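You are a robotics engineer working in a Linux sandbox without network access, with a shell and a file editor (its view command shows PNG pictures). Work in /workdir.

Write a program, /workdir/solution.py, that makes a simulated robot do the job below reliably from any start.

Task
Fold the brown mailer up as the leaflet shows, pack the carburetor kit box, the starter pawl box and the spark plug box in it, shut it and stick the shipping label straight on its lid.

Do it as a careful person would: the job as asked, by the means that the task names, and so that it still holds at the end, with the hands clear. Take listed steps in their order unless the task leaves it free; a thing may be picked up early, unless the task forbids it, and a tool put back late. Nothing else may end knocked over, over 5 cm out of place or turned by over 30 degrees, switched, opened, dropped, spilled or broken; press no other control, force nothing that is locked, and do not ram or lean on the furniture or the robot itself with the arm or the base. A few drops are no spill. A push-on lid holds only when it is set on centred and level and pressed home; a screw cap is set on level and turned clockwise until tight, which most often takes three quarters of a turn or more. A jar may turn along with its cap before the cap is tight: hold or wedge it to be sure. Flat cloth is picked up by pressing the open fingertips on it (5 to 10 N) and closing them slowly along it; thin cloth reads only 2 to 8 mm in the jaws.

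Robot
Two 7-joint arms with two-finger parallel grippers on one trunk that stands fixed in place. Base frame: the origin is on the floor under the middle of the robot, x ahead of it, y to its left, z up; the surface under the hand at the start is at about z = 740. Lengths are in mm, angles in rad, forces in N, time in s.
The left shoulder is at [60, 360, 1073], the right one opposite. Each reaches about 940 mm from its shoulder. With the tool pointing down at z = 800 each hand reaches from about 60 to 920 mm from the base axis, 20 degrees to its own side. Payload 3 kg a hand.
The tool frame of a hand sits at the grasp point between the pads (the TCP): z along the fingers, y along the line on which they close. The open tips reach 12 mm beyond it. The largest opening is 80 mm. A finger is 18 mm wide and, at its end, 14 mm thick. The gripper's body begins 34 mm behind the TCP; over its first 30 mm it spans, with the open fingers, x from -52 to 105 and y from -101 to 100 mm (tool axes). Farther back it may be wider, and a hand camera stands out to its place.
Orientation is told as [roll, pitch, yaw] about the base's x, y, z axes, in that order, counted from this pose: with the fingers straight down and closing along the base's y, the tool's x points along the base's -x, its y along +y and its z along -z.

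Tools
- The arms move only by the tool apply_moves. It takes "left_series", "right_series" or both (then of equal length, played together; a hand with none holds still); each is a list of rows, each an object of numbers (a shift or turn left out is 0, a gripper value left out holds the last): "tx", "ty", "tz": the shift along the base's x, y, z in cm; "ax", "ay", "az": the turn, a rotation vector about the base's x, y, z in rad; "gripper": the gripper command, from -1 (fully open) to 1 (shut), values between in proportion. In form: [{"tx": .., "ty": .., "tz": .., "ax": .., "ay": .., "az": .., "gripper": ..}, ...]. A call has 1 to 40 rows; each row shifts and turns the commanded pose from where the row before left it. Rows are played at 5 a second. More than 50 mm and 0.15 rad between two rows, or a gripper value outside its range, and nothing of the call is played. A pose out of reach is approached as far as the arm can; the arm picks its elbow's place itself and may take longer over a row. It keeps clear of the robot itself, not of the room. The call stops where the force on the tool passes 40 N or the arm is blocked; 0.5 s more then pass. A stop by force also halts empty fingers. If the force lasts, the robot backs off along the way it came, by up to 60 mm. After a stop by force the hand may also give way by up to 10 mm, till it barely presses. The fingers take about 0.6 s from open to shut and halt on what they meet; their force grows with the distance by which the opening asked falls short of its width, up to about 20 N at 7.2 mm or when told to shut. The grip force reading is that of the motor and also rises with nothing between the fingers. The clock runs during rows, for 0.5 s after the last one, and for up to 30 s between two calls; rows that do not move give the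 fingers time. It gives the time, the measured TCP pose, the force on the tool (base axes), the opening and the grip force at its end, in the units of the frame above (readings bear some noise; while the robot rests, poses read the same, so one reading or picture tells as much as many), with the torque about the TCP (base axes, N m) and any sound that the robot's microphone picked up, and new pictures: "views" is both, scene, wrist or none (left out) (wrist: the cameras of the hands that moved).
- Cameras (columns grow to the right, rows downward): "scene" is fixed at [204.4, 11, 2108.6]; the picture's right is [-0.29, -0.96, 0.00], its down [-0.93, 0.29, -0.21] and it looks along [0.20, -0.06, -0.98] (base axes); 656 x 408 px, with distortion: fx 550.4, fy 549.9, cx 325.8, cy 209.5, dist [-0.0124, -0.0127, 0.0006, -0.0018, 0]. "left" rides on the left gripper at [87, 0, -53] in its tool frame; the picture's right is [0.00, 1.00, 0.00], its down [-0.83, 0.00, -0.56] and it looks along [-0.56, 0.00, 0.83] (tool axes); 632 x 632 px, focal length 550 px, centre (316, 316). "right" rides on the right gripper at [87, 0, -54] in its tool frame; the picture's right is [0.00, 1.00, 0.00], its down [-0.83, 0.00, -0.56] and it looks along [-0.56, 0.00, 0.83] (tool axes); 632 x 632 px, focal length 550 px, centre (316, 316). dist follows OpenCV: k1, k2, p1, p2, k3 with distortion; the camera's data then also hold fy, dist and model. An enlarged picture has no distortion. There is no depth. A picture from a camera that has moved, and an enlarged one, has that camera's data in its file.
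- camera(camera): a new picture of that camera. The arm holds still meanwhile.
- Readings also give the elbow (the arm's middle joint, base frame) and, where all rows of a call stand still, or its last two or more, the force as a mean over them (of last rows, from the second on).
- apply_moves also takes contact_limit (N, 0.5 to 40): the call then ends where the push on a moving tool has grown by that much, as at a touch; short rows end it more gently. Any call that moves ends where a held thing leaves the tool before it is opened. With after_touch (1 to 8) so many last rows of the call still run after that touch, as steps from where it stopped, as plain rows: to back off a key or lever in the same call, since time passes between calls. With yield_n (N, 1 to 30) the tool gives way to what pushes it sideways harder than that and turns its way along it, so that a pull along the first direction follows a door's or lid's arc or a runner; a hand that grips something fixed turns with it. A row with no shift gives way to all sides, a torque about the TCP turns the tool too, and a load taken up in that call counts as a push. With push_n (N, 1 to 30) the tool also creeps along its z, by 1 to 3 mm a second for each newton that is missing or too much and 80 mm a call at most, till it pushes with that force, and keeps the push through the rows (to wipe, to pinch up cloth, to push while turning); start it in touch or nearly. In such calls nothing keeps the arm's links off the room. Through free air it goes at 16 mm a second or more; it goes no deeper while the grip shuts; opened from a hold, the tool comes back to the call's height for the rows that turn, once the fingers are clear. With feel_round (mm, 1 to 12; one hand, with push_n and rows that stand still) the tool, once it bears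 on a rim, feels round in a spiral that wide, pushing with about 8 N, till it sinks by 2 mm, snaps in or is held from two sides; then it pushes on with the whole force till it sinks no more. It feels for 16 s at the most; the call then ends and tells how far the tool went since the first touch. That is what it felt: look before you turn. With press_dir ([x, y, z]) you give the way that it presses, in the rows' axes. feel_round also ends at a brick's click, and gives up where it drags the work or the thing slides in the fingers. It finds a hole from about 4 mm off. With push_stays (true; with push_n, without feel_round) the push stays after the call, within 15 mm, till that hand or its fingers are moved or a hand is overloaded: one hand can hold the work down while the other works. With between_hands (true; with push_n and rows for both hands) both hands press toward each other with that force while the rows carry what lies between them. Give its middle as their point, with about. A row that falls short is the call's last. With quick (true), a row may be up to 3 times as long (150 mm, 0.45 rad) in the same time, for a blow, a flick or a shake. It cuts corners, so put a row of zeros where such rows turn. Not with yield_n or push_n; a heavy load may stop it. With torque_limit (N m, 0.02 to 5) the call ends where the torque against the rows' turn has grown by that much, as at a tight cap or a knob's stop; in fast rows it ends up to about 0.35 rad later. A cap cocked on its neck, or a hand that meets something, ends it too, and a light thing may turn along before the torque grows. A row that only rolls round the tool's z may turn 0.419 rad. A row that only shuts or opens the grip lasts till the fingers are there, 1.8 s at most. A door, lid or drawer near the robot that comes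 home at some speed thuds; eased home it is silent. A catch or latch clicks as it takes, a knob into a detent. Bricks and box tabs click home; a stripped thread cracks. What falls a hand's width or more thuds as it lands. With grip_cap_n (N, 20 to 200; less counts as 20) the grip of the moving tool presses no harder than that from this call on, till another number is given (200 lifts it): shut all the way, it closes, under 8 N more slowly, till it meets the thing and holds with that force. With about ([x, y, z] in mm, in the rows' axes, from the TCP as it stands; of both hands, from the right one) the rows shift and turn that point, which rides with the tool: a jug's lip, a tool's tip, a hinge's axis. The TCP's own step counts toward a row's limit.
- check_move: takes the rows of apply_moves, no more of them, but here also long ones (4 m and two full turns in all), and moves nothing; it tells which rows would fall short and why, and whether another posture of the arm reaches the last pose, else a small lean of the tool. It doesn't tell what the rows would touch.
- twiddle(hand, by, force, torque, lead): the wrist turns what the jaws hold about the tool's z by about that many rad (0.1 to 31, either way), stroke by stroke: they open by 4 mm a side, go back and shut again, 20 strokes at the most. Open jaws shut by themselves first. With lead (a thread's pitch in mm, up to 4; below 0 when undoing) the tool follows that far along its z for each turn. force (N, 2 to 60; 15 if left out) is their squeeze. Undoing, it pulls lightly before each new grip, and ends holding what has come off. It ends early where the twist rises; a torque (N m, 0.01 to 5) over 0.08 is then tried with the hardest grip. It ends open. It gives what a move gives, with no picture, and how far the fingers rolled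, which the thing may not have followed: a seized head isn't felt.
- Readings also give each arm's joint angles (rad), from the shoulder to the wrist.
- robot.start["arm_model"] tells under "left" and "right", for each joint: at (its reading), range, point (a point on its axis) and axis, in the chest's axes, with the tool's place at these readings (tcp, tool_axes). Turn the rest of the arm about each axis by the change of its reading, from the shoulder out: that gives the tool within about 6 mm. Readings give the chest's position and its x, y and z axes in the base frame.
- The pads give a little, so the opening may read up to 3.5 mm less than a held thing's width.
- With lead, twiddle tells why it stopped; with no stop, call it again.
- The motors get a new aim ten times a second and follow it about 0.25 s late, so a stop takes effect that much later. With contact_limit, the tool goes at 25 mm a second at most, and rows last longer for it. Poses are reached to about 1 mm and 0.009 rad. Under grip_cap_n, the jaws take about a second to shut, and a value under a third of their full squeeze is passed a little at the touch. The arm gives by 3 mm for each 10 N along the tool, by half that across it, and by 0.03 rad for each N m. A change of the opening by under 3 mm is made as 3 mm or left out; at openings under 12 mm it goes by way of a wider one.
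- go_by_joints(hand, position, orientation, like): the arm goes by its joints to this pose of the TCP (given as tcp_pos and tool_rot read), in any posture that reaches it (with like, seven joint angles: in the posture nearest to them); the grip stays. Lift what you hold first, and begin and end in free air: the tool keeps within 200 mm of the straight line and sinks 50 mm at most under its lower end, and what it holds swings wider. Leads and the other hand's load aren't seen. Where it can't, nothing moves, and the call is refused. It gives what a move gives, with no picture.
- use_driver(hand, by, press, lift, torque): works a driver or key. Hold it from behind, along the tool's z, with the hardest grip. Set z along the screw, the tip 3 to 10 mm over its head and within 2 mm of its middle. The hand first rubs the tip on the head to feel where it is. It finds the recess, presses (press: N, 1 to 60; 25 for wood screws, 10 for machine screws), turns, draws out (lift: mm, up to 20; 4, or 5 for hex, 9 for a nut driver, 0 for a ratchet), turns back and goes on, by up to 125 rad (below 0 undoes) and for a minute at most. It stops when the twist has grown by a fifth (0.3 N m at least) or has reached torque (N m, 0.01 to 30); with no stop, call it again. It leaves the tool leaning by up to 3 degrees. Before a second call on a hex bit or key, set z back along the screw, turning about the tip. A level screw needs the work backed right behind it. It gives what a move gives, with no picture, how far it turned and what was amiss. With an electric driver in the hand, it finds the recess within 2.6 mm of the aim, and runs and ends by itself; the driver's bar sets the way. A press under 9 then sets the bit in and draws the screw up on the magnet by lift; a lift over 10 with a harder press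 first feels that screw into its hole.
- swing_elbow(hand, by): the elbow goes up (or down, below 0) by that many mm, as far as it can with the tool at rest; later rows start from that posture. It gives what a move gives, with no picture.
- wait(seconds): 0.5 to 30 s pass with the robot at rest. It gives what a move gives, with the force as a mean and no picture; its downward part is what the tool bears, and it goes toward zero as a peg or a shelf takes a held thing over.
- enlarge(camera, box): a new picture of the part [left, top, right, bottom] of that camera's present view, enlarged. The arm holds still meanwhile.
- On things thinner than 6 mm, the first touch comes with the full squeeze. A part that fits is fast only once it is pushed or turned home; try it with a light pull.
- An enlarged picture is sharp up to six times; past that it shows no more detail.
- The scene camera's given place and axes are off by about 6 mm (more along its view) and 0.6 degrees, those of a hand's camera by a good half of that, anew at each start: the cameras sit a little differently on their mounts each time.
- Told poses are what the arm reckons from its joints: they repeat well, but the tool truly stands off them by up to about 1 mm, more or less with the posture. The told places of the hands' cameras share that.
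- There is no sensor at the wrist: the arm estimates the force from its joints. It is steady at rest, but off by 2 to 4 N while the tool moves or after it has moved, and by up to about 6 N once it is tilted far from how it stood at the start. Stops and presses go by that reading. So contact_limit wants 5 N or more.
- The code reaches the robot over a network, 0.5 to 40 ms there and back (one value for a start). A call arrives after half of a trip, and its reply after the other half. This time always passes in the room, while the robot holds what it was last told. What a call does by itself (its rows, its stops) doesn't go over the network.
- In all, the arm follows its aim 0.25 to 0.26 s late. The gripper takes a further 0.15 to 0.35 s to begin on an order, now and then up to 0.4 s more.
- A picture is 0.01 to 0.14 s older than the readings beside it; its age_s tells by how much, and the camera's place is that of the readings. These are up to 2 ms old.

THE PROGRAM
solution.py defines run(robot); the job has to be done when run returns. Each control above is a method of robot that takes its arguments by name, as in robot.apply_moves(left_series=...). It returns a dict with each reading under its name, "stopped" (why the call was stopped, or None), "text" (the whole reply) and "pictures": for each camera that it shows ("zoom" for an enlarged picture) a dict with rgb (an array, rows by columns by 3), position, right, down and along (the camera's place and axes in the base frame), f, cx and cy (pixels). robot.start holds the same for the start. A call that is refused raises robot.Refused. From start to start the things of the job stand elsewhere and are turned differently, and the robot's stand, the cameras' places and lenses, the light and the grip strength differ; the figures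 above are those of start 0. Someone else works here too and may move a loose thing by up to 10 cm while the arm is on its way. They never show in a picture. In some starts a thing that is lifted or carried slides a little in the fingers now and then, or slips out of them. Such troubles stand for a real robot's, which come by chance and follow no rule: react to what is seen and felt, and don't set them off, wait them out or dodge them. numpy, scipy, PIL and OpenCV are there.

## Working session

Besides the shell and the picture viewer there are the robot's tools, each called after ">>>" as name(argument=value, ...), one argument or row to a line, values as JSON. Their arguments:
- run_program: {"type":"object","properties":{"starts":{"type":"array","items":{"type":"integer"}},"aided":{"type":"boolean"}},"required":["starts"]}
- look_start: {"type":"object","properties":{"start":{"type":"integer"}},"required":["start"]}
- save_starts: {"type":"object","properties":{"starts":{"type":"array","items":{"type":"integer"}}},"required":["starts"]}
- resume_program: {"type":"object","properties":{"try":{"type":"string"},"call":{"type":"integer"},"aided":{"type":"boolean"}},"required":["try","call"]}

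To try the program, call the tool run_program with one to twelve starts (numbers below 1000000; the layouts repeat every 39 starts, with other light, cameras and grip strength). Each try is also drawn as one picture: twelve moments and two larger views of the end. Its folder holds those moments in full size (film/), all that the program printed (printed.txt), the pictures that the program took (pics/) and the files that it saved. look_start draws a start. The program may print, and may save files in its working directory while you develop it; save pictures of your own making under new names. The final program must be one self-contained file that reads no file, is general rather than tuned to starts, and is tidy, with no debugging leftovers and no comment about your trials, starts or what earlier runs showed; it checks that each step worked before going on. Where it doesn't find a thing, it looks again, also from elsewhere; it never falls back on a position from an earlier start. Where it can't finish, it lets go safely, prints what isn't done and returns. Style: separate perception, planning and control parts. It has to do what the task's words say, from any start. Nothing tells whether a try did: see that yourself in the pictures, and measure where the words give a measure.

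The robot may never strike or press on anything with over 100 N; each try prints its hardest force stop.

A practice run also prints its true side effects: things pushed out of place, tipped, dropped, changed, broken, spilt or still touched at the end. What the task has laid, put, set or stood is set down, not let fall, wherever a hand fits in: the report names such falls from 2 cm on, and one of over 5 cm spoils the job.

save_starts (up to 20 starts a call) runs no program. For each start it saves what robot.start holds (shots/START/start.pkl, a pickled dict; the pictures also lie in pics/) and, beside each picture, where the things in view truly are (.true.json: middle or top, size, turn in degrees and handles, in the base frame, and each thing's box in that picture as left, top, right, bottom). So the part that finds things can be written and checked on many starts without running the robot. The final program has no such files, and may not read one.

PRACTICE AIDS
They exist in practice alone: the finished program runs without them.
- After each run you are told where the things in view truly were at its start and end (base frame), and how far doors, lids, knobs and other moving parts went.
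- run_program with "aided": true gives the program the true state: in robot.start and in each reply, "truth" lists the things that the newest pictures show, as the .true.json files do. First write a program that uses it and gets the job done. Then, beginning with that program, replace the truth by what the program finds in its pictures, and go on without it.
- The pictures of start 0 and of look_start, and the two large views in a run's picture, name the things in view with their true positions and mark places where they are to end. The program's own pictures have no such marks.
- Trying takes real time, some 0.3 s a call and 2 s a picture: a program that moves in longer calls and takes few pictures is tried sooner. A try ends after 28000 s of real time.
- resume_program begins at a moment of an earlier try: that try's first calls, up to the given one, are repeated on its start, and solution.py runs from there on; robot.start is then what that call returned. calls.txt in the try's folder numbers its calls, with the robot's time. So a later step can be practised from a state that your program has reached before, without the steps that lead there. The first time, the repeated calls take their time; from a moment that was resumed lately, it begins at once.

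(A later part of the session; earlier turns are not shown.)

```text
Trying to fold the back wall up: stopped in row 6 (right hand): the force on the tool passed its limit at 40 N (the readings are from after the stop); the commanded pose is now the measured one
Backing off: a pose is out of reach
undone ['fold the back wall up'] 278s

start 27: the program ran to its end; ended at 765 s after 487 calls; force stops 2, the hardest at 50 N; side effects: none; picture: runs/070_start27/film.png
truly, at the start (base frame, mm): brown mailer middle [517.0, 25.0, 741.0], turned -79.0 degrees; carburetor kit box middle [511.0, 428.0, 748.0], turned -155.0 degrees; brown mailer inside top [521.0, 26.0, 743.0], turned -79.0 degrees; starter pawl box middle [645.0, 450.0, 748.0], turned -67.0 degrees; spark plug box middle [540.0, 308.0, 751.0], turned -6.0 degrees; shipping label middle [605.0, -290.0, 815.0], turned -98.0 degrees; brown mailer right wall top middle [549.0, -139.0, 741.0], turned to 0.0 degrees (shut 90.0, open 0.0); brown mailer right inner wall middle [556.0, -173.0, 741.0], turned to 0.0 degrees (shut 90.0, open 0.0); brown mailer right outer wall middle [542.0, -104.0, 741.0], turned to 0.0 degrees (shut 90.0, open 0.0); brown mailer right back ear middle [632.0, -77.0, 741.0], turned to 0.0 degrees (shut 90.0, open 0.0); brown mailer right front ear middle [450.0, -113.0, 741.0], turned to -0.0 degrees (shut 90.0, open 0.0); label feeder middle [638.0, -295.0, 777.0], turned -98.0 degrees; brown mailer back wall middle [609.0, 43.0, 741.0], turned to -0.0 degrees (shut 90.0, open 0.0); brown mailer right lid wing middle [722.0, -48.0, 741.0], turned to 0.0 degrees (shut 90.0, open 0.0); brown mailer front wall middle [425.0, 7.0, 741.0], turned to 0.0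 degrees (shut 90.0, open 0.0); brown mailer left inner wall middle [477.0, 223.0, 741.0], turned to 0.0 degrees (shut 90.0, open 0.0)
truly, at the end (base frame, mm): brown mailer middle [362.0, -14.0, 741.0], turned -101.0 degrees; carburetor kit box middle [371.0, 29.0, 751.0], turned 170.0 degrees; brown mailer inside top [366.0, -15.0, 743.0], turned -101.0 degrees; starter pawl box middle [349.0, -60.0, 751.0], turned -13.0 degrees; spark plug box middle [361.0, -18.0, 754.0], turned -12.0 degrees; shipping label middle [605.0, -290.0, 815.0], turned -98.0 degrees; brown mailer right lid wing middle [391.0, -125.0, 868.0], turned to 44.5 degrees (shut 90.0, open 0.0); brown mailer left lid wing middle [426.0, 77.0, 868.0], turned to 53.7 degrees (shut 90.0, open 0.0); label feeder middle [638.0, -295.0, 777.0], turned -98.0 degrees; brown mailer left wall top middle [379.0, 80.0, 807.0], turned to 85.6 degrees (shut 90.0, open 0.0); brown mailer right back ear middle [378.0, -114.0, 773.0], turned to 89.5 degrees (shut 90.0, open 0.0); brown mailer right wall top middle [345.0, -108.0, 806.0], turned to 92.5 degrees (shut 90.0, open 0.0); brown mailer lid middle [426.0, -26.0, 866.0], turned to -3.0 degrees (shut 90.0, open 0.0); brown mailer tuck flap middle [401.0, -21.0, 930.0], turned to 84.2 degrees (shut 90.0, open 0.0); brown mailer left outer wall middle [380.0, 83.0, 774.0], turned to 89.6 degrees (shut 90.0, open 0.0); brown mailer right outer wall middle [344.0, -111.0, 774.0], turned to 89.6 degrees (shut 90.0, open 0.0)
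truly, parts that move: brown mailer right wall top turns from 90 (shut) to 0 (open) degrees: 0 at the start, -0.1 to 99 on the way, 92.5 at the end; brown mailer right inner wall turns from 90 (shut) to 0 (open) degrees: 0 at the start, 0 to 108 on the way, 93.4 at the end; brown mailer right outer wall turns from 90 (shut) to 0 (open) degrees: 0 at the start, 0 to 90.4 on the way, 89.6 at the end; brown mailer right back ear turns from 90 (shut) to 0 (open) degrees: 0 at the start, -13.1 to 148.2 on the way, 89.5 at the end; brown mailer right front ear turns from 90 (shut) to 0 (open) degrees: -0 at the start, -20.4 to 152.7 on the way, 89.5 at the end; brown mailer back wall turns from 90 (shut) to 0 (open) degrees: -0 at the start, -0 to 141.2 on the way, 89.7 at the end; brown mailer right lid wing turns from 90 (shut) to 0 (open) degrees: 0 at the start, 0 to 150.9 on the way, 44.5 at the end; brown mailer front wall turns from 90 (shut) to 0 (open) degrees: 0 at the start, 0 to 143.8 on the way, 89.5 at the end
Trying to shut the lid: stopped in row 18 (left hand): the force on the tool passed its limit at 43 N (the readings are from after the stop); the commanded pose is now the measured one
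Trying to shut the lid: stopped in row 13 (right hand): the force on the tool passed its limit at 50 N (the readings are from after the stop); the commanded pose is now the measured one
undone ['shut the lid'] 765s

start 32: the program ran to its end; ended at 223 s after 157 calls; force stops 4, the hardest at 56 N; side effects: po box front is still touched; picture: runs/070_start32/film.png
truly, at the start (base frame, mm): brown mailer middle [478.0, -109.0, 741.0], turned -91.0 degrees; carburetor kit box middle [755.0, 308.0, 748.0], turned 87.0 degrees; brown mailer inside top [482.0, -109.0, 743.0], turned -91.0 degrees; starter pawl box middle [594.0, 364.0, 748.0], turned 164.0 degrees; spark plug box middle [504.0, 284.0, 751.0], turned 21.0 degrees; shipping label middle [465.0, -416.0, 815.0], turned -90.0 degrees; brown mailer left inner wall middle [481.0, 93.0, 741.0], turned to 0.0 degrees (shut 90.0, open 0.0); brown mailer back wall middle [572.0, -110.0, 741.0], turned to -0.0 degrees (shut 90.0, open 0.0); brown mailer left wall top middle [480.0, 58.0, 741.0], turned to 0.0 degrees (shut 90.0, open 0.0); brown mailer right back ear middle [569.0, -232.0, 741.0], turned to 0.0 degrees (shut 90.0, open 0.0); brown mailer right outer wall middle [476.0, -240.0, 741.0], turned to 0.0 degrees (shut 90.0, open 0.0); brown mailer lid middle [664.0, -111.0, 741.0], turned to -0.0 degrees (shut 90.0, open 0.0); brown mailer left back ear middle [572.0, 12.0, 741.0], turned to 0.0 degrees (shut 90.0, open 0.0); brown mailer left outer wall middle [480.0, 22.0, 741.0], turned to 0.0 degrees (shut 90.0, open 0.0); brown mailer right lid wing middle [664.0, -223.0, 741.0], turned to 0.0 degrees (shut 90.0, open 0.0); brown mailer right wall top middle [476.0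, -276.0, 741.0], turned to 0.0 degrees (shut 90.0, open 0.0)
truly, at the end (base frame, mm): brown mailer middle [526.0, -298.0, 836.0], turned -85.0 degrees; carburetor kit box middle [755.0, 308.0, 748.0], turned 87.0 degrees; brown mailer inside top [530.0, -297.0, 836.0], turned -85.0 degrees; starter pawl box middle [594.0, 364.0, 748.0], turned 164.0 degrees; spark plug box middle [455.0, 380.0, 751.0], turned 21.0 degrees; shipping label middle [496.0, -439.0, 815.0], turned -127.0 degrees; brown mailer front wall middle [467.0, -303.0, 888.0], turned to 70.8 degrees (shut 90.0, open 0.0); brown mailer left front ear middle [453.0, -181.0, 888.0], turned to -8.2 degrees (shut 90.0, open 0.0); brown mailer left outer wall middle [514.0, -167.0, 836.0], turned to -0.1 degrees (shut 90.0, open 0.0); brown mailer left wall top middle [511.0, -132.0, 836.0], turned to 0.9 degrees (shut 90.0, open 0.0); brown mailer left inner wall middle [509.0, -96.0, 837.0], turned to 0.8 degrees (shut 90.0, open 0.0); brown mailer left back ear middle [603.0, -168.0, 807.0], turned to 1.2 degrees (shut 90.0, open 0.0); brown mailer right front ear middle [474.0, -425.0, 887.0], turned to -8.2 degrees (shut 90.0, open 0.0); brown mailer back wall middle [614.0, -290.0, 806.0], turned to 0.4 degrees (shut 90.0, open 0.0); brown mailer right outer wall middle [537.0, -428.0, 837.0], turned to 0.8 degrees (shut 90.0, open 0.0); brown mailer right wall top middle [540.0, -464.0, 837.0], turned to 0.1 degrees (shut 90.0, open 0.0)
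truly, parts that move: brown mailer left inner wall turns from 90 (shut) to 0 (open) degrees: 0 at the start, -0.5 to 0.8 on the way, 0.8 at the end; brown mailer back wall turns from 90 (shut) to 0 (open) degrees: -0 at the start, -1.7 to 1.6 on the way, 0.4 at the end; brown mailer left wall top turns from 90 (shut) to 0 (open) degrees: 0 at the start, -0.3 to 0.9 on the way, 0.9 at the end; brown mailer right back ear turns from 90 (shut) to 0 (open) degrees: 0 at the start, -1.7 to 0.8 on the way, -1.7 at the end; brown mailer right outer wall turns from 90 (shut) to 0 (open) degrees: 0 at the start, 0 to 3 on the way, 0.8 at the end; brown mailer lid turns from 90 (shut) to 0 (open) degrees: -0 at the start, -0 to 2.7 on the way, 2.6 at the end; brown mailer left back ear turns from 90 (shut) to 0 (open) degrees: 0 at the start, 0 to 1.2 on the way, 1.2 at the end; brown mailer left outer wall turns from 90 (shut) to 0 (open) degrees: 0 at the start, -0.1 to 0.6 on the way, -0.1 at the end
Trying to raise the lid: stopped in row 13 (right hand): the force on the tool passed its limit at 52 N (the readings are from after the stop); the commanded pose is now the measured one
Backing off: stopped in row 3 (right hand): the force on the tool passed its limit at 43 N (the readings are from after the stop); the commanded pose is now the measured one
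Trying to raise the lid: stopped in row 13 (right hand): the force on the tool passed its limit at 56 N (the readings are from after the stop); the commanded pose is now the measured one
Backing off: stopped in row 12 (right hand): the force on the tool passed its limit at 41 N (the readings are from after the stop); the commanded pose is now the measured one
undone ['raise the lid'] 222s

start 34: the program ran to its end; ended at 265 s after 172 calls; force stops 3, the hardest at 40 N; side effects: none; picture: runs/070_start34/film.png
truly, at the start (base frame, mm): brown mailer middle [599.0, -60.0, 741.0], turned -6.0 degrees; carburetor kit box middle [755.0, 323.0, 748.0], turned 114.0 degrees; brown mailer inside top [600.0, -56.0, 743.0], turned -6.0 degrees; starter pawl box middle [722.0, 426.0, 748.0], turned -25.0 degrees; spark plug box middle [489.0, 385.0, 751.0], turned 85.0 degrees; shipping label middle [750.0, -348.0, 815.0], turned -66.0 degrees; brown mailer right front ear middle [711.0, -166.0, 741.0], turned to -0.0 degrees (shut 90.0, open 0.0); brown mailer front wall middle [589.0, -153.0, 741.0], turned to 0.0 degrees (shut 90.0, open 0.0); label feeder middle [780.0, -335.0, 777.0], turned -66.0 degrees; brown mailer right outer wall middle [729.0, -75.0, 741.0], turned to 0.0 degrees (shut 90.0, open 0.0); brown mailer right wall top middle [765.0, -78.0, 741.0], turned to 0.0 degrees (shut 90.0, open 0.0); brown mailer left front ear middle [467.0, -139.0, 741.0], turned to -0.0 degrees (shut 90.0, open 0.0); brown mailer right inner wall middle [800.0, -82.0, 741.0], turned to 0.0 degrees (shut 90.0, open 0.0); brown mailer left outer wall middle [469.0, -46.0, 741.0], turned to -0.0 degrees (shut 90.0, open 0.0); brown mailer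 right back ear middle [731.0, 19.0, 741.0], turned to 0.0 degrees (shut 90.0, open 0.0); brown mailer back wall middle [609.0, 33.0, 741.0], turned to -0.0 degrees (shut 90.0, open 0.0)
truly, at the end (base frame, mm): brown mailer middle [439.0, 22.0, 742.0], turned -83.0 degrees; carburetor kit box middle [755.0, 323.0, 748.0], turned 114.0 degrees; brown mailer inside top [443.0, 22.0, 743.0], turned -83.0 degrees; starter pawl box middle [722.0, 426.0, 748.0], turned -25.0 degrees; shipping label middle [750.0, -348.0, 815.0], turned -66.0 degrees; brown mailer right inner wall middle [465.0, -179.0, 742.0], turned to -0.1 degrees (shut 90.0, open 0.0); brown mailer right wall top middle [460.0, -144.0, 742.0], turned to 0.0 degrees (shut 90.0, open 0.0); brown mailer left lid wing middle [594.0, 154.0, 803.0], turned to 0.0 degrees (shut 90.0, open 0.0); brown mailer left inner wall middle [413.0, 222.0, 742.0], turned to -0.0 degrees (shut 90.0, open 0.0); brown mailer left back ear middle [511.0, 155.0, 757.0], turned to 0.0 degrees (shut 90.0, open 0.0); brown mailer left wall top middle [418.0, 187.0, 742.0], turned to -0.1 degrees (shut 90.0, open 0.0); brown mailer right front ear middle [379.0, -109.0, 769.0], turned to -5.5 degrees (shut 90.0, open 0.0); brown mailer right outer wall middle [456.0, -108.0, 742.0], turned to 0.2 degrees (shut 90.0, open 0.0); brown mailer right back ear middle [542.0, -88.0, 757.0], turned to 0.0 degrees (shut 90.0, open 0.0); brown mailer left outer wall middle [422.0, 152.0, 742.0], turned to 0.4 degrees (shut 90.0, open 0.0); brown mailer right lid wing middle [622.0, -67.0, 804.0], turned to 1.1 degrees (shut 90.0, open 0.0)
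truly, parts that move: brown mailer right front ear turns from 90 (shut) to 0 (open) degrees: -0 at the start, -18.4 to -0 on the way, -5.5 at the end; brown mailer front wall turns from 90 (shut) to 0 (open) degrees: 0 at the start, 0 to 143.1 on the way, 67.5 at the end; brown mailer right outer wall turns from 90 (shut) to 0 (open) degrees: 0 at the start, 0 to 0.7 on the way, 0.2 at the end; brown mailer right wall top turns from 90 (shut) to 0 (open) degrees: 0 at the start, 0 to 0.1 on the way, 0 at the end; brown mailer left front ear turns from 90 (shut) to 0 (open) degrees: -0 at the start, -18.4 to -0 on the way, -5.8 at the end; brown mailer right inner wall turns from 90 (shut) to 0 (open) degrees: 0 at the start, -0.1 to 0 on the way, -0.1 at the end; brown mailer left outer wall turns from 90 (shut) to 0 (open) degrees: -0 at the start, -0 to 0.7 on the way, 0.4 at the end; brown mailer right back ear turns from 90 (shut) to 0 (open) degrees: 0 at the start, 0 to 0.1 on the way, 0 at the end
Trying to slide the blank to the table's edge: stopped in row 5 (left hand): the force on the tool passed its limit at 40 N (the readings are from after the stop); the commanded pose is now the measured one
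Trying to fold the back wall up: stopped in row 8 (right hand): the force on the tool passed its limit at 40 N (the readings are from after the stop); the commanded pose is now the measured one
Trying to fold the back wall up: stopped in row 6 (right hand): the force on the tool passed its limit at 40 N (the readings are from after the stop); the commanded pose is now the measured one
Backing off: a pose is out of reach
undone ['fold the back wall up'] 265s

start 35: the program ran to its end; ended at 145 s after 123 calls; force stops 0; side effects: none; picture: runs/070_start35/film.png
truly, at the start (base frame, mm): brown mailer middle [560.0, -1.0, 741.0], turned -102.0 degrees; carburetor kit box middle [829.0, 172.0, 748.0], turned 40.0 degrees; starter pawl box middle [673.0, 381.0, 748.0], turned 161.0 degrees; spark plug box middle [756.0, 230.0, 751.0], turned -89.0 degrees; shipping label middle [783.0, -345.0, 815.0], turned -95.0 degrees; brown mailer left inner wall middle [602.0, 197.0, 741.0], turned to 0.0 degrees (shut 90.0, open 0.0); brown mailer left wall top middle [595.0, 162.0, 741.0], turned to 0.0 degrees (shut 90.0, open 0.0); label feeder middle [816.0, -348.0, 777.0], turned -95.0 degrees; brown mailer right back ear middle [625.0, -140.0, 741.0], turned to 0.0 degrees (shut 90.0, open 0.0); brown mailer right lid wing middle [720.0, -149.0, 741.0], turned to 0.0 degrees (shut 90.0, open 0.0); brown mailer right inner wall middle [518.0, -199.0, 741.0], turned to 0.0 degrees (shut 90.0, open 0.0); brown mailer left outer wall middle [587.0, 127.0, 741.0], turned to 0.0 degrees (shut 90.0, open 0.0); brown mailer left front ear middle [495.0, 138.0, 741.0], turned to -0.0 degrees (shut 90.0, open 0.0); brown mailer right outer wall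 middle [533.0, -129.0, 741.0], turned to 0.0 degrees (shut 90.0, open 0.0); brown mailer left back ear middle [676.0, 99.0, 741.0], turned to 0.0 degrees (shut 90.0, open 0.0); brown mailer back wall middle [652.0, -21.0, 741.0], turned to -0.0 degrees (shut 90.0, open 0.0)
truly, at the end (base frame, mm): brown mailer middle [560.0, -1.0, 741.0], turned -102.0 degrees; carburetor kit box middle [876.0, 142.0, 748.0], turned 37.0 degrees; brown mailer inside top [564.0, -2.0, 743.0], turned -102.0 degrees; starter pawl box middle [673.0, 381.0, 748.0], turned 161.0 degrees; spark plug box middle [756.0, 230.0, 751.0], turned -89.0 degrees; shipping label middle [783.0, -345.0, 815.0], turned -95.0 degrees; brown mailer left inner wall middle [602.0, 197.0, 741.0], turned to 0.0 degrees (shut 90.0, open 0.0); brown mailer right inner wall middle [518.0, -199.0, 741.0], turned to 0.0 degrees (shut 90.0, open 0.0); brown mailer left wall top middle [595.0, 162.0, 741.0], turned to 0.0 degrees (shut 90.0, open 0.0); brown mailer right wall top middle [525.0, -164.0, 741.0], turned to 0.0 degrees (shut 90.0, open 0.0); brown mailer left outer wall middle [587.0, 127.0, 741.0], turned to 0.0 degrees (shut 90.0, open 0.0); brown mailer right outer wall middle [533.0, -129.0, 741.0], turned to 0.0 degrees (shut 90.0, open 0.0); brown mailer left front ear middle [495.0, 138.0, 741.0], turned to -0.0 degrees (shut 90.0, open 0.0); brown mailer right back ear middle [625.0, -140.0, 741.0], turned to 0.0 degrees (shut 90.0, open 0.0); brown mailer left back ear middle [676.0, 99.0, 741.0], turned to 0.0 degrees (shut 90.0, open 0.0); brown mailer right lid wing middle [720.0, -149.0, 741.0], turned to 0.0 degrees (shut 90.0, open 0.0)
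truly, parts that move: brown mailer left inner wall turns from 90 (shut) to 0 (open) degrees: 0 at the start, 0 to 0 on the way, 0 at the end; brown mailer left wall top turns from 90 (shut) to 0 (open) degrees: 0 at the start, 0 to 0 on the way, 0 at the end; brown mailer right back ear turns from 90 (shut) to 0 (open) degrees: 0 at the start, 0 to 0 on the way, 0 at the end; brown mailer right lid wing turns from 90 (shut) to 0 (open) degrees: 0 at the start, 0 to 0 on the way, 0 at the end; brown mailer right inner wall turns from 90 (shut) to 0 (open) degrees: 0 at the start, 0 to 0 on the way, 0 at the end; brown mailer left outer wall turns from 90 (shut) to 0 (open) degrees: 0 at the start, 0 to 0 on the way, 0 at the end; brown mailer left front ear turns from 90 (shut) to 0 (open) degrees: -0 at the start, -0 to -0 on the way, -0 at the end; brown mailer right outer wall turns from 90 (shut) to 0 (open) degrees: 0 at the start, 0 to 0 on the way, 0 at the end
Trying to slide the blank to the table's edge: the fingers do not get hold of the carburetor kit box
Trying to slide the blank to the table's edge: the fingers do not get hold of the carburetor kit box
undone ["slide the blank to the table's edge"] 145s
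```

```bash
cd /workdir; cat tools/logs.sh; cat tools/tr.py; for s in 7 19 25 34; do echo == $s; grep -v heard runs/070_start$s/log.txt | tail -14 | cut -c1-260; done
```

```text
#!/bin/bash
# logs.sh run from_step
for r in /workdir/runs/$1_start*; do echo "== ${r##*/}"; awk -v s=${2:-0} '/ --- /{if($4>=s)p=1} p' $r/log.txt | tail -n ${3:-99} | sed 's/(the readings are.*//;s/approached as far as the arm can//' | cut -c1-190; done
import sys,pickle,numpy as np
np.set_printoptions(precision=1,suppress=True,linewidth=250)
r,a,b=sys.argv[1],int(sys.argv[2]),int(sys.argv[3]);D=pickle.load(open(f'/workdir/runs/{r}/dump.pkl','rb'))
def short(n): return n.replace('left ','L').replace('right ','R').replace(' wall','').replace('wall ','').replace('front ear','fe').replace('back ear','be').replace('lid wing','wg').replace(' flap','')
for t in D['trace']:
    if a<=t['n']<=b:
        s=f"#{t['n']} {t.get('clock',0):.0f} {t['call'][:8]} {(t['at'] or [''])[0]}"
        for h in (t['hands'] if len(sys.argv)<5 else ('left','right')):
            if h+'_tcp_pos' in t:s+=f" |{h[0]} {np.array(t[h+'_tcp_pos'])} F{np.array(t[h+'_wrist_force']).round(0)} w{t[h+'_grip_width']}"
        T=t['truth']
        if T:s+=' '+' '.join(f"{short(k)}={v['now']:.0f}" for k,v in T.items() if abs(v.get('now',0))>2)
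        print(s,*t['notes'])
== 7
#86 113s true 505.0 23.9 -90.6 
#86 113s --- 2 fold the front wall up
#111 153s true 503.7 24.7 -91.1 front=83 Rfe=-6 Lfe=-6
#111 153s --- 3 raise the lid
#123 163s true 472.3 21.3 -90.6 front=85 Rfe=-6 Lfe=-6
#137 200s true 471.7 21.3 -91.1 front=83 back=42 Rfe=-6 Lfe=-6
#137 200s --- 4 fold the back wall up
#138 202s ['fold_back_wall:1827'] STOP stopped in row 8 (right hand): the force on the tool passed its limit at 40 N (the readings are from after the stop); the commanded pose is now the me
#138 202s FAILED stopped in row 8 (right hand): the force on the tool passed its limit at 40 N (the readings are from after the stop); the commanded pose is now the measured one
#157 235s true 458.0 46.0 -88.9 front=83 back=42 Rfe=-6 Lfe=-6
#157 235s --- 4 fold the back wall up
#169 256s ['fold_back_wall:1827'] STOP stopped in row 6 (right hand): the force on the tool passed its limit at 40 N (the readings are from after the stop); the commanded pose is now the me
#169 256s FAILED stopped in row 6 (right hand): the force on the tool passed its limit at 40 N (the readings are from after the stop); the commanded pose is now the measured one
#172 261s ['let_go:1601'] left hand out of reach, approached as far as the arm can: row 5 (row 5: the arm is stretched; short by 15.0 mm and 0.0 r
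== 19
#84 117s true 503.2 7.6 -92.8 
#84 117s --- 2 fold the front wall up
#109 157s true 502.3 8.6 -92.9 front=84 Rfe=-7 Lfe=-7
#109 157s --- 3 raise the lid
#121 168s true 474.3 4.7 -90.6 front=85 Rfe=-7 Lfe=-7
#135 205s true 473.7 5.7 -91.1 front=83 back=42 Rfe=-7 Lfe=-7
#135 205s --- 4 fold the back wall up
#136 207s ['fold_back_wall:1827'] STOP stopped in row 7 (right hand): the force on the tool passed its limit at 40 N (the readings are from after the stop); the commanded pose is now the me
#136 207s FAILED stopped in row 7 (right hand): the force on the tool passed its limit at 40 N (the readings are from after the stop); the commanded pose is now the measured one
#155 240s true 449.0 11.3 -89.5 front=83 back=42 Rfe=-7 Lfe=-7
#155 240s --- 4 fold the back wall up
#167 262s ['fold_back_wall:1827'] STOP stopped in row 4 (right hand): the force on the tool passed its limit at 40 N (the readings are from after the stop); the commanded pose is now the me
#167 262s FAILED stopped in row 4 (right hand): the force on the tool passed its limit at 40 N (the readings are from after the stop); the commanded pose is now the measured one
#171 269s ['let_go:1602'] left hand out of reach, approached as far as the arm can: row 1 (row 1: the arm is stretched; short by 12.0 mm and 0.0 r
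== 25
#81 111s true 501.7 3.8 -92.9 
#81 111s --- 2 fold the front wall up
#106 152s true 500.3 5.0 -92.9 front=83 Rfe=-4 Lfe=-4
#106 152s --- 3 raise the lid
#118 164s true 471.7 2.0 -90.6 front=85 Rfe=-4 Lfe=-4
#132 200s true 471.3 2.7 -91.1 front=83 back=42 Rfe=-4 Lfe=-4
#132 200s --- 4 fold the back wall up
#133 202s ['fold_back_wall:1827'] STOP stopped in row 8 (right hand): the force on the tool passed its limit at 40 N (the readings are from after the stop); the commanded pose is now the me
#133 202s FAILED stopped in row 8 (right hand): the force on the tool passed its limit at 40 N (the readings are from after the stop); the commanded pose is now the measured one
#152 236s true 451.0 10.0 -82.0 front=83 back=42 Rfe=-4 Lfe=-4
#152 236s --- 4 fold the back wall up
#164 257s ['fold_back_wall:1827'] STOP stopped in row 6 (right hand): the force on the tool passed its limit at 40 N (the readings are from after the stop); the commanded pose is now the me
#164 257s FAILED stopped in row 6 (right hand): the force on the tool passed its limit at 40 N (the readings are from after the stop); the commanded pose is now the measured one
#167 262s ['let_go:1601'] left hand out of reach, approached as far as the arm can: row 4 (row 4: the arm is stretched; short by 14.0 mm and 0.0 r
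== 34
#78 98s true 503.7 3.9 -87.8 
#78 98s --- 2 fold the front wall up
#102 137s true 502.3 5.0 -87.7 front=83 Rfe=-6 Lfe=-6
#102 137s --- 3 raise the lid
#114 148s true 473.7 4.3 -90.6 front=85 Rfe=-6 Lfe=-6
#128 185s true 472.7 6.3 -91.1 front=83 back=42 Rfe=-6 Lfe=-6
#128 185s --- 4 fold the back wall up
#129 187s ['fold_back_wall:1827'] STOP stopped in row 8 (right hand): the force on the tool passed its limit at 40 N (the readings are from after the stop); the commanded pose is now the me
#129 187s FAILED stopped in row 8 (right hand): the force on the tool passed its limit at 40 N (the readings are from after the stop); the commanded pose is now the measured one
#148 222s true 454.0 23.7 -83.1 front=83 back=42 Rfe=-6 Lfe=-6
#148 222s --- 4 fold the back wall up
#160 244s ['fold_back_wall:1827'] STOP stopped in row 6 (right hand): the force on the tool passed its limit at 40 N (the readings are from after the stop); the commanded pose is now the me
#160 244s FAILED stopped in row 6 (right hand): the force on the tool passed its limit at 40 N (the readings are from after the stop); the commanded pose is now the measured one
#163 249s ['let_go:1601'] left hand out of reach, approached as far as the arm can: row 4 (row 4: the arm is stretched; short by 8.0 mm and 0.0 ra
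```

```bash
cd /workdir; python3 tools/tr.py 070_start7 123 140 b | cut -c1-250; python3 tools/tr.py 070_start19 134 137 b| cut -c1-250;  python3 tools/tr.py 070_start2 120 140 b | grep -A6 raise_lid | tail -12| cut -c1-250; ls runs/070_start7 runs/070_start7/film; sed -n '1820,1830p' solution.py
```

```text
#123 0 camera look:1471 front=85 Lfe=-6 Rfe=-6
#124 168 apply_mo raise_lid:1804 |l [749.6  54.7 786.1] F[-0. -2.  1.] w80.0 |r [420.4  59.  870. ] F[-1.  2.  1.] w2.9 front=84 Lfe=-6
#125 172 apply_mo raise_lid:1807 |l [740.6  62.6 836. ] F[-0. -4. -1.] w80.0 |r [407.5  78.1 788.1] F[-0.  0.  0.] w2.9 front=96 Lfe=-6
#126 175 apply_mo unpinch:1548 |l [740.6  62.7 835.8] F[-0. -3. -1.] w80.0 |r [399.5  77.8 881.7] F[-0.  1.  0.] w29.9 front=83 Lfe=-6
#127 176 apply_mo press:1530 |l [740.6  62.7 835.8] F[-0. -3. -1.] w80.0 |r [399.9  79.1 881.8] F[-0.  0.  0.] w0.0 front=83 Lfe=-6
#128 179 go_by_jo press:1530 |l [740.6  62.7 835.8] F[-0. -3. -2.] w80.0 |r [439.3  41.7 876.8] F[-0. -1.  0.] w0.0 front=83 Lfe=-6 Rfe=-6
#129 180 apply_mo press:1533 |l [740.6  62.7 835.9] F[-1. -3. -1.] w80.0 |r [439.8  41.9 773.9] F[-0. -2.  2.] w0.0 front=83 Lfe=-6 Rfe=-6
#130 183 apply_mo press:1534 |l [740.3  62.6 835.8] F[-1. -2. -2.] w80.0 |r [440.4  42.  756.2] F[ 0. -6. 24.] w0.0 front=83 Lfe=-6 lid=10 back=13 Rfe=-6
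#131 185 apply_mo press:1534 |l [740.4  62.6 835.8] F[-0. -3. -2.] w80.0 |r [440.4  41.9 756.2] F[ 1. -1. 25.] w0.0 front=83 Lfe=-6 lid=10 back=13 Rfe=-6
#132 191 apply_mo raise_lid:1812 |l [546.7  45.2 955. ] F[ 0. -4.  0.] w80.0 |r [440.3  41.9 756.2] F[ 1. -0. 25.] w0.0 front=83 lid=9 back=87 Lfe=-6 Rfe=-6
#133 195 wait raise_lid:1813 |l [546.8  45.2 955. ] F[-0. -4.  1.] w80.0 |r [440.3  41.9 756.2] F[ 1. -0. 25.] w0.0 front=83 lid=9 back=87 Lfe=-6 Rfe=-6
#134 200 apply_mo raise_lid:1814 |l [716.1  50.5 877.1] F[-3. -2.  2.] w14.2 |r [440.3  41.9 756.2] F[ 1. -0. 25.] w0.0 front=83 Lfe=-6 back=42 Rfe=-6
#135 0 enlarge look:1471 front=83 Lfe=-6 back=42 Rfe=-6
#136 0 camera look:1471 front=83 Lfe=-6 back=42 Rfe=-6
#137 0 camera look:1471 front=83 Lfe=-6 back=42 Rfe=-6
#138 202 apply_mo fold_back_wall:1827 |l [722.   48.3 831.4] F[-2. -1.  2.] w14.2 |r [438.8  42.2 757. ] F[-1. -2.  0.] w9.9 front=80 tuck=9 lid=2 Lfe=-6 back=37 Rfe=-6 STOP stopped in row 8 (right hand): the force on the tool passed its limit at 40 
#139 204 apply_mo back_off:1617 |l [716.8  51.3 876.3] F[-3. -2.  1.] w14.2 |r [440.1  41.8 757.1] F[ 0. -2.  2.] w0.0 front=64 tuck=3 Lfe=-6 Rfe=-6 back=36
#140 209 apply_mo back_off:1617 |l [546.9  45.4 954.7] F[-0. -3.  2.] w80.0 |r [439.7  42.1 757.5] F[-2. -2.  4.] w0.0 front=67 tuck=-5 lid=5 back=85 Lfe=-6 Rfe=-6
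#134 0 camera look:1471 front=83 Lfe=-7 back=42 Rfe=-7
#135 0 camera look:1471 front=83 Lfe=-7 back=42 Rfe=-7
#136 207 apply_mo fold_back_wall:1827 |l [730.   33.8 838.1] F[ 2. -3.  2.] w14.1 |r [441.9  25.5 756.9] F[-1.  1.  4.] w9.7 front=79 tuck=7 Lfe=-7 back=39 Rfe=-7 STOP stopped in row 7 (right hand): the force on the tool passed its limit at 40 N (the
#137 209 apply_mo back_off:1617 |l [717.2  32.9 875.4] F[ 1. -0. -1.] w14.0 |r [442.   25.  756.8] F[-0. -1.  3.] w0.1 front=79 back=42 Lfe=-7 Rfe=-7
runs/070_start7:
calls.txt
dump.pkl
film
film.png
log.txt
pics
printed.txt
solution.py
states.pkl

runs/070_start7/film:
00_0s.png
01_18s.png
02_28s.png
03_46s.png
04_62s.png
05_80s.png
06_99s.png
07_127s.png
08_163s.png
09_209s.png
10_235s.png
11_277s.png
            return
        frame = self.frame("left").moved(32)
        way = way_behind_lid(frame, self.mailer.folds)
        if self.arms.force("right")[2] < 9:
            self.hold_base()
        if np.linalg.norm(way[0].p - self.arms.aim["left"].p) > 130:
            self.go_round("left", way[0])
        self.arms.go("left", *way, step=15)
        self.arms.go("left", *[on_wall(frame, 1, angle) for angle in (80, 90, 100, 110, 120, 130, 140, 145, 150)],
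                     step=5)
        self.arms.wait(10)
```

```bash
cd /workdir; ls runs | sed 's/_start.*//' | sort | uniq -c | tail -12 | tr '\n' ' '; tools/logs.sh 069 3 14 | cut -c1-170 | head -120; grep -n -A14 "def way_behind_lid" runs/069_start19/solution.py
```

```text
      1 059       1 060       1 061       1 062       1 063       8 064       7 065       7 066       1 067       1 068       6 069      12 070 == 069_start14
#110 158s --- 3 raise the lid
#119 169s true 353.3 -10.3 -90.5 front=85 Rfe=-7 Lfe=-7
#128 198s ['raise_lid:1647'] left hand out of reach, : row 34 (row 34: the arm would meet the other arm; short by 9.0 STOP stopped in row 34 (right hand): the force on th
#128 198s FAILED stopped in row 34 (right hand): the force on the tool passed its limit at 40 N 
#129 198s ['back_off:1460'] STOP stopped in row 1 (right hand): the force on the tool passed its limit at 40 N 
== 069_start19
#174 279s true 472.0 26.0 -88.0 front=84 back=75 lid=-22 Rfe=-8 Lfe=-8
#174 279s --- 5 fold the right back ear in
#192 313s true 471.0 25.5 -88.2 front=84 back=75 lid=-22 Rfe=-8 Rbe=88 Lfe=-8
#192 313s --- 6 fold the right front ear in
#209 349s true 470.4 26.6 -87.1 front=84 back=68 lid=-22 Rfe=89 Rbe=88 Lfe=-8
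#209 349s --- 7 fold the left back ear in
#227 384s true 470.0 27.0 -87.1 front=84 back=68 lid=-22 Rfe=89 Rbe=87 Lfe=-8 Lbe=88
#227 384s --- 8 fold the left front ear in
#245 421s true 471.3 26.5 -87.7 front=84 back=66 lid=-22 Rfe=89 Rbe=87 Lfe=90 Lbe=88
#245 421s --- 9 roll the left side in
#254 431s true 471.7 26.0 -88.3 front=85 back=66 lid=-22 Rfe=89 Rbe=87 Lfe=90 Lbe=88
#268 456s true 477.0 24.0 -87.8 front=85 back=90 lid=-22 Rfe=88 Rbe=90 Lfe=90 Lbe=88 Louter=39
#273 469s ['roll_side:1738'] STOP stopped in row 3 (left hand): the force on the tool passed its limit at 54 N 
#273 469s FAILED stopped in row 3 (left hand): the force on the tool passed its limit at 54 N 
== 069_start2
#111 145s --- 3 raise the lid
#119 155s true 401.7 -14.0 -90.6 front=85 Rfe=-7 Lfe=-7
#128 184s ['raise_lid:1647'] STOP stopped in row 34 (right hand): the force on the tool passed its limit at 40 N 
#128 184s FAILED stopped in row 34 (right hand): the force on the tool passed its limit at 40 N 
== 069_start24
== 069_start27
#77 109s --- 3 raise the lid
#85 118s true 406.3 -0.3 -89.5 front=85 Rfe=-6 Lfe=-6
#94 147s ['raise_lid:1647'] STOP stopped in row 34 (right hand): the force on the tool passed its limit at 40 N 
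#94 147s FAILED stopped in row 34 (right hand): the force on the tool passed its limit at 40 N 
== 069_start35
1039:def way_behind_lid(frame, folds):
1040-    """Down behind the half-raised lid to the foot of the back wall."""
1041-    wall, lid = folds["back wall"], folds["back wall"] + folds["lid"]
1042-    hinge = vec(WALL_CREASE + WALL * cos(wall), WALL * sin(wall))
1043-    up, out = vec(cos(lid), sin(lid)), vec(sin(lid), -cos(lid))
1044-    foot = (30 - hinge[1] + 55 * up[0]) / up[1]
1045-    return [leanest("left", lambda lean: behind(frame, 1, *hinge + along * up + gap * out, lean), 35)
1046-            for along, gap in ((152, 62), (97, 60), (foot, 55))]
1047-
1048-
1049-# ---- the ears
1050-
1051-
1052-def on_ear(frame, end, wall, angle, gap=0):
1053-    """A finger on the outside of an ear, for the angles of its wall and of the ear itself."""
```

```bash
cd /workdir; for r in $(ls runs | sed 's/_start.*//' | sort -u | sed -n '1,70p'); do d=$(ls -d runs/${r}_* | head -1); echo "$r $(ls -d runs/${r}_* | wc -l) $(wc -l < $d/solution.py) $(tail -n 1 $d/printed.txt 2>/dev/null | cut -c1-110)"; done | head -75
```

```text
002 1  
004 1 11 {'zoom': {'position': array([ 165.5,  -13.2, 2237.6]), 'right': array([ 0.0689, -0.9976,  0.    ]), 'down': ar
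005 1 88 #10 t=21.8 R p=[ 479.8 -150.7  862.4] e=[-40.2 -90.7 -37.6] F=[-0.4 -2.   0.6] w=79.9 
006 1 85 2.11 times; it has an f, cx and cy of its own
007 1 88    ANG {'left inner wall': 0.8, 'left wall top': 1.0, 'right outer wall': 0.0, 'front wall': 0.0, 'back wall':
008 1 88    ANG {'left inner wall': 1.2, 'left wall top': 1.1, 'right outer wall': 0.0, 'front wall': 0.0, 'back wall':
009 1 99 KeyError: 'left_tcp_pos'
010 1 99 22 tip 26.1 u -190.7 edge 24.5 [2.9, 7.8, 7.5] [0.6 4.5 1.4] [-3.4 -2.6 22.2]
011 1 104 free later tip [ -50.8 -135.1   55.7] ang 0.9 [-0.7 -1.3  2.2] [0.0, 0.07, 0.08] [-0.5 -1.   0.1] 87.0
012 1 101 p 2.5 3 tip [ -51.3 -124.4    0.8] F [0.1 0.5 1. ] f0 [0.2 1.1 4.6] ang 0.0 0.0 [ 0.4 -0.8  0.2] rest 0.0 [505
013 1 110 free later tip [ -39.8 -135.5   45.5] ang 0.0 [-0.1  0.8  1.7] [-0.2 -1.3  2.1] 21.4 [480.0, -13.0, 741.0]
014 1 100 [503.0, -8.0, 741.0]
015 1 100 y 0 3 0 tip [ -45.1 -123.1    0.1] F [ 1.3 -0.6  0.3] f0 [ 0.9 -0.3  0.8] ang 0.1 0.1 [ 1.9 -0.5 -0.5] rest 0.
016 1 102 free tip [ -39.7 -135.7   40.7] ang 25.5 [ 1.2 -0.9  1.9] [-0.6 -1.1 16.8] 27.7 [455.0, -8.0, 741.0]
017 1 97 free later tip [ -41.  -134.6   43.4] ang 44.9 [ 1.4 -0.7  1. ] [ 3.2 -4.8 16.1] 110.9 [473.0, -10.0, 741.0]
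018 1 102 free later tip [ -40.1 -119.6   18.8] ang 32.5 [ 1.8 -1.3  1.7] [-0.3 -0.1 -0.7] 306.9 [479.0, -6.0, 741.0]
019 1 111 free later ang 35.7 [1.1 2.  0.8] [-0.1  0.5  2. ] 240.0 [463.0, -8.0, 741.0] 0
020 1 112 free later ang 94.4 [0.9 2.4 1.4] [ 1.4 -0.2 22.3] 228.0 [458.0, -4.0, 741.0] 0
021 1 97 #19 t=24.8 L p=[394.6 184.9 916.6] e=[0.1 0.1 0.2] F=[-0.2  0.6  1.6] w=79.9 
022 1 119 ENDED None
023 1 119 13.2 [1.03, -1.37, 0.22] [-0.7  1.4  0.9] [0.4]
024 1 125 ENDED stopped in row 4 (left hand): the force on the tool passed its limit at 40 N (the readings are from afte
025 1 126    rest [0.0, 0.3, 0.6]
026 1 147 TypeError: 'function' object is not subscriptable
027 1 147 ENDED None
028 1 147 ENDED stopped in row 4 (right hand): the force on the tool passed its limit at 40 N (the readings are from aft
029 1 151 #228 t=531.4 L p=[425.3 252.4 752.2] e=[-0.7 -0.2 -5. ] F=[ 0.6 -0.6  0.6] w=0.0 q=[-0.8  0.6  0.8  2.6 -1.4  
030 1 135 ENDED None
031 1 137 cmd d -10.5 z 10.9 | d -11.6 z 10.4 N -1.1 Fz 0.1 th 0.3 corner z 0.3 d 0.0 [506.0, -9.0, 741.0] [0.0] [-3.2 -
032 1 141 ValueError: setting an array element with a sequence. The requested array has an inhomogeneous shape after 1 d
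033 1 142 lean (-20, 0) w 0 at (0, 13.3, 12.2): z 0.30 F 0 | z 0.20 F 10
034 1 146 off t 50.2 cmd d 12.0 z 30.0 | d 12.2 z 29.7 N -0.1 Fz 0.7 th 0.4 cz 0.5 [512.0, -9.0, 741.0] [0.0]
035 1 158 #38 off:  | [503.0, -11.0, 741.0] -89.0 t0
036 1 168 ENDED stopped in row 2 (right hand): the force on the tool passed its limit at 40 N (the readings are from aft
037 1 170 ENDED stopped in row 3 (right hand): the force on the tool passed its limit at 40 N (the readings are from aft
038 1 154 ENDED stopped in row 3 (right hand): the force on the tool passed its limit at 40 N (the readings are from aft
039 1 165 #20 free: front=56 | [506.0, -10.0, 741.0] -89.0 t0
040 1 182 #35 free: back=14 front=50 | [441.0, 28.0, 757.0] -91.0 t14
041 1 178 #21 free: Lfe=-7 Rfe=-7 front=85 | [438.0, 30.0, 742.0] -92.0 t0
042 1 197 #40 free: Lfe=-6 lid=20 tuck=1 | [437.0, 29.0, 742.0] -92.0 t0 rF=[-0.6 -0.3 -1.7]
043 1 195 ENDED stopped in row 2 (right hand): the force on the tool passed its limit at 40 N (the readings are from aft
044 1 203 #40 free: Rfe=-6 front=85 lid=20 tuck=1 | [439.0, 29.0, 742.0] -92.0 t0 lF=[-0.9  0.  -0.3]
045 1 205 #45 free: Lwg=-24 Rfe=-4 Rwg=-24 back=27 lid=95 tuck=-8 | [439.0, 29.0, 742.0] -92.0 t0 lF=[-0.3  0.7  1.9]
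046 1 205 ENDED stopped in row 7 (right hand): the force on the tool passed its limit at 40 N (the readings are from aft
047 1 207 #32 free: Lbe=-1 Lfe=-6 Rfe=-6 back=75 front=85 lid=-22 tuck=-1 | [438.0, 29.0, 741.0] -91.0 t0 lF=[-1.3  1.9 
048 1 232 #46 free: Lbe=88 Lfe=4 Rbe=90 Rfe=3 Rtop=1 front=85 | [501.0, 27.0, 742.0] -89.0 t0 rF=[-1.   0.8 -0.9]
049 1 248 ENDED None
050 1 288 Refused: it found no way there; nothing moved
051 1 290 ENDED stopped in row 2 (right hand): the force on the tool passed its limit at 40 N (the readings are from aft
052 3 260 end [ 0.1 22.1  0. ] -95.0 0 [815.0, 816.0] [ 1.  -0.8  0.3] 16.4
053 7 257 #20 rest: Rfe=-11 front=86 | [562.0, -18.0, 741.0] -91.0 t0 lF=[-1.6  0.3  0.5]
054 1 393 ENDED stopped in row 2 (right hand): the held thing left the tool; the commanded pose is now the measured one
055 1 412 ENDED stopped in row 2 (right hand): the force on the tool passed its limit at 40 N (the readings are from aft
056 1 419 ENDED not locked
057 1 422 ENDED not locked
058 1 423 #12 up: Lbe=88 Lfe=89 Louter=1 Ltop=0 Rfe=88 Rinner=76 Router=82 Rtop=47 | [433.0, 72.0, 743.0] -91.0 t1 rF=[ 
059 1 426 #14 up: Lbe=89 Lfe=89 Louter=1 Ltop=0 Rfe=89 Rinner=84 Router=87 Rtop=53 | [431.0, 74.0, 742.0] -91.0 t0 rF=[ 
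060 1 414 ENDED stopped in row 4 (right hand): the force on the tool passed its limit at 48 N (the readings are from aft
061 1 412 ENDED stopped in row 3 (right hand): the force on the tool passed its limit at 40 N (the readings are from aft
062 1 424 7 [ 96.2   0.3 140.3] 30 [89.5, 89.5, 89.9] [-1.2 -0.6 -0.8] 30.5 0.0 [-0. -1.] []
063 1 282 [-0.23, 0.3, 0.06]
064 8 688 AttributeError: 'NoneType' object has no attribute 'frame'
065 7 1944 undone ['find the things'] 50s
066 7 1945 undone ['fold the front wall up'] 156s
067 1 1957 undone ['raise the lid'] 192s
068 1 1957 undone ['raise the lid'] 233s
069 6 1962 undone ['raise the lid'] 216s
070 12 2158 undone ['shut the lid'] 801sbash: runs/002_start1/solution.py: No such file or directory
```

```bash
cd /workdir; for s in 2 23 24 14 20 27; do echo == $s; awk '/--- 9 /{p=1} /--- 11 /{p=0} p' runs/070_start$s/log.txt | sed 's/(the readings are.*//' | cut -c1-200 | head -14; done
```

```text
== 2
#233 373s --- 9 roll the left side in
#245 384s true 445.3 -14.5 -91.1 front=85 back=70 lid=-22 Rfe=90 Rbe=87 Lfe=89 Lbe=87
#259 409s true 448.0 -15.7 -91.6 front=85 back=91 lid=-22 Rfe=90 Rbe=89 Lfe=89 Lbe=87 Louter=39
#263 422s FAILED the inner wall does not come down
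#280 452s true 448.0 -42.3 -90.6 front=85 back=91 lid=-22 Rfe=89 Rbe=86 Lfe=89 Lbe=87 Louter=51 Ltop=45 Linner=52
#280 452s --- 9 roll the left side in
#293 464s true 448.3 -42.5 -91.1 front=85 back=76 lid=-22 Rfe=89 Rbe=86 Lfe=89 Lbe=87 Louter=51 Ltop=45 Linner=52
#307 489s true 448.0 -43.0 -91.1 front=85 back=91 lid=-22 Rfe=89 Rbe=89 Lfe=89 Lbe=85 Louter=51 Ltop=45 Linner=52
#311 502s FAILED the inner wall does not come down
== 23
#268 451s --- 9 roll the left side in
#280 462s true 398.0 0.4 -94.0 front=85 back=70 lid=-22 Rfe=90 Rbe=87 Lfe=90 Lbe=88
#294 487s true 398.0 0.0 -93.4 front=85 back=91 lid=-22 Rfe=89 Rbe=90 Lfe=89 Lbe=88 Louter=40
#298 500s FAILED the inner wall does not come down
#315 529s true 398.0 -29.0 -91.8 front=85 back=91 lid=-26 Rfe=89 Rbe=87 Lfe=89 Lbe=88 Louter=40 Ltop=45 Linner=58
#315 529s --- 9 roll the left side in
#318 532s REFUSED go_by_joints right [322.7 -96.3 871.6] it found no way there; nothing moved
#331 546s true 424.0 -0.3 -90.6 front=85 back=91 lid=-26 Rfe=89 Rbe=87 Lfe=89 Lbe=85 Louter=51 Ltop=45 Linner=58
#344 558s true 424.3 -1.0 -91.1 front=85 back=72 lid=-26 Rfe=89 Rbe=87 Lfe=89 Lbe=85 Louter=51 Ltop=45 Linner=58
#358 583s true 427.6 -3.0 -90.0 front=85 back=92 lid=-26 Rfe=89 Rbe=90 Lfe=89 Lbe=85 Louter=50 Ltop=45 Linner=58
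#361 592s ['roll_side:1917'] STOP stopped in row 3 (left hand): the force on the tool passed its limit at 51 N 
#361 592s FAILED stopped in row 3 (left hand): the force on the tool passed its limit at 51 N 
== 24
#237 398s --- 9 roll the left side in
#249 410s true 489.7 120.5 -90.6 front=85 back=68 lid=-22 Rfe=90 Rbe=86 Lfe=89 Lbe=88
#263 435s true 492.0 120.0 -91.1 front=85 back=91 lid=-22 Rfe=90 Rbe=88 Lfe=89 Lbe=88 Louter=39
#270 456s ['lock_side:1897'] heard: click, click
#275 463s true 491.0 120.5 -91.1 front=85 back=85 lid=-22 Rfe=90 Rbe=85 Lfe=90 Lbe=90 Louter=90 Ltop=79 Linner=100
#275 463s --- 10 roll the right side in
#288 476s true 492.3 121.5 -90.0 front=87 back=87 lid=-22 Rfe=90 Rbe=85 Lfe=90 Lbe=90 Louter=90 Ltop=79 Linner=100
#294 493s FAILED the inner wall does not come down
#314 529s true 489.0 121.0 -90.5 front=87 back=87 lid=-22 Rfe=90 Rbe=86 Router=50 Rtop=53 Rinner=45 Lfe=90 Lbe=90 Louter=90 Ltop=79 Linner=100
#314 529s --- 10 roll the right side in
#327 541s true 490.0 121.5 -90.0 front=89 back=88 lid=-22 Rfe=90 Rbe=86 Router=50 Rtop=53 Rinner=45 Lfe=90 Lbe=90 Louter=90 Ltop=79 Linner=100
#332 555s ['roll_side:1917'] STOP stopped in row 4 (right hand): the force on the tool passed its limit at 51 N 
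#332 555s FAILED stopped in row 4 (right hand): the force on the tool passed its limit at 51 N 
#333 556s ['back_off:1617'] STOP stopped in row 2 (right hand): the force on the tool passed its limit at 44 N 
== 14
#254 413s --- 9 roll the left side in
#266 424s true 456.3 49.5 -91.7 front=85 back=67 lid=-22 Rfe=90 Rbe=86 Lfe=88 Lbe=88
#280 449s true 456.0 49.0 -91.8 front=85 back=91 lid=-22 Rfe=90 Rbe=87 Lfe=88 Lbe=88 Louter=39
#286 466s ['lock_side:1896'] heard: click, click
#292 477s true 456.0 50.0 -91.8 front=85 back=85 lid=-22 Rfe=89 Rbe=86 Lfe=88 Lbe=90 Louter=90 Ltop=80 Linner=100
#292 477s --- 10 roll the right side in
#305 490s true 455.7 50.0 -91.1 front=88 back=88 lid=-22 Rfe=89 Rbe=86 Lfe=90 Lbe=90 Louter=90 Ltop=80 Linner=100
#312 510s ['lock_side:1895'] heard: click, click
#321 524s true 453.0 50.0 -91.1 front=88 back=85 lid=-22 Rfe=90 Rbe=90 Router=90 Rtop=86 Rinner=93 Lfe=90 Lbe=90 Louter=90 Ltop=80 Linner=100
== 20
#269 451s --- 9 roll the left side in
#281 461s true 527.0 209.5 -91.7 front=85 back=67 lid=-22 Rfe=89 Rbe=86 Lfe=90 Lbe=88
#295 486s true 530.1 208.7 -91.1 front=85 back=92 lid=-22 Rfe=89 Rbe=88 Lfe=90 Lbe=88 Louter=39
#301 504s ['lock_side:1896'] heard: click, click
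#307 514s true 531.0 210.7 -90.6 front=85 back=85 lid=-22 Rfe=89 Rbe=85 Lfe=90 Lbe=90 Louter=90 Ltop=81 Linner=99
#307 514s --- 10 roll the right side in
#320 527s true 531.3 211.0 -90.0 front=88 back=88 lid=-25 Rfe=89 Rbe=85 Lfe=90 Lbe=90 Louter=90 Ltop=81 Linner=99
#327 546s ['lock_side:1895'] heard: click, click
#336 560s true 530.0 211.3 -89.5 front=88 back=85 lid=-25 Rfe=89 Rbe=85 Router=90 Rtop=83 Rinner=96 Lfe=90 Lbe=90 Louter=90 Ltop=80 Linner=99
== 27
#207 349s --- 9 roll the left side in
#219 360s true 402.3 -1.5 -91.1 front=85 back=68 lid=-22 Rfe=89 Rbe=86 Lfe=89 Lbe=88
#233 385s true 404.0 -2.3 -91.1 front=85 back=91 lid=-22 Rfe=89 Rbe=88 Lfe=89 Lbe=88 Louter=39
#239 402s ['lock_side:1896'] heard: click, click
#245 413s true 406.0 -1.5 -91.1 front=85 back=85 lid=-22 Rfe=89 Rbe=85 Lfe=89 Lbe=90 Louter=90 Ltop=81 Linner=98
#245 413s --- 10 roll the right side in
#258 426s true 405.3 -1.0 -90.5 front=88 back=88 lid=-22 Rfe=88 Rbe=85 Lfe=90 Lbe=90 Louter=90 Ltop=81 Linner=98
#265 446s ['lock_side:1895'] heard: click, click
#274 460s true 403.0 -1.0 -90.6 front=88 back=85 lid=-22 Rfe=88 Rbe=90 Router=90 Rtop=86 Rinner=90 Lfe=90 Lbe=90 Louter=90 Ltop=81 Linner=98
```

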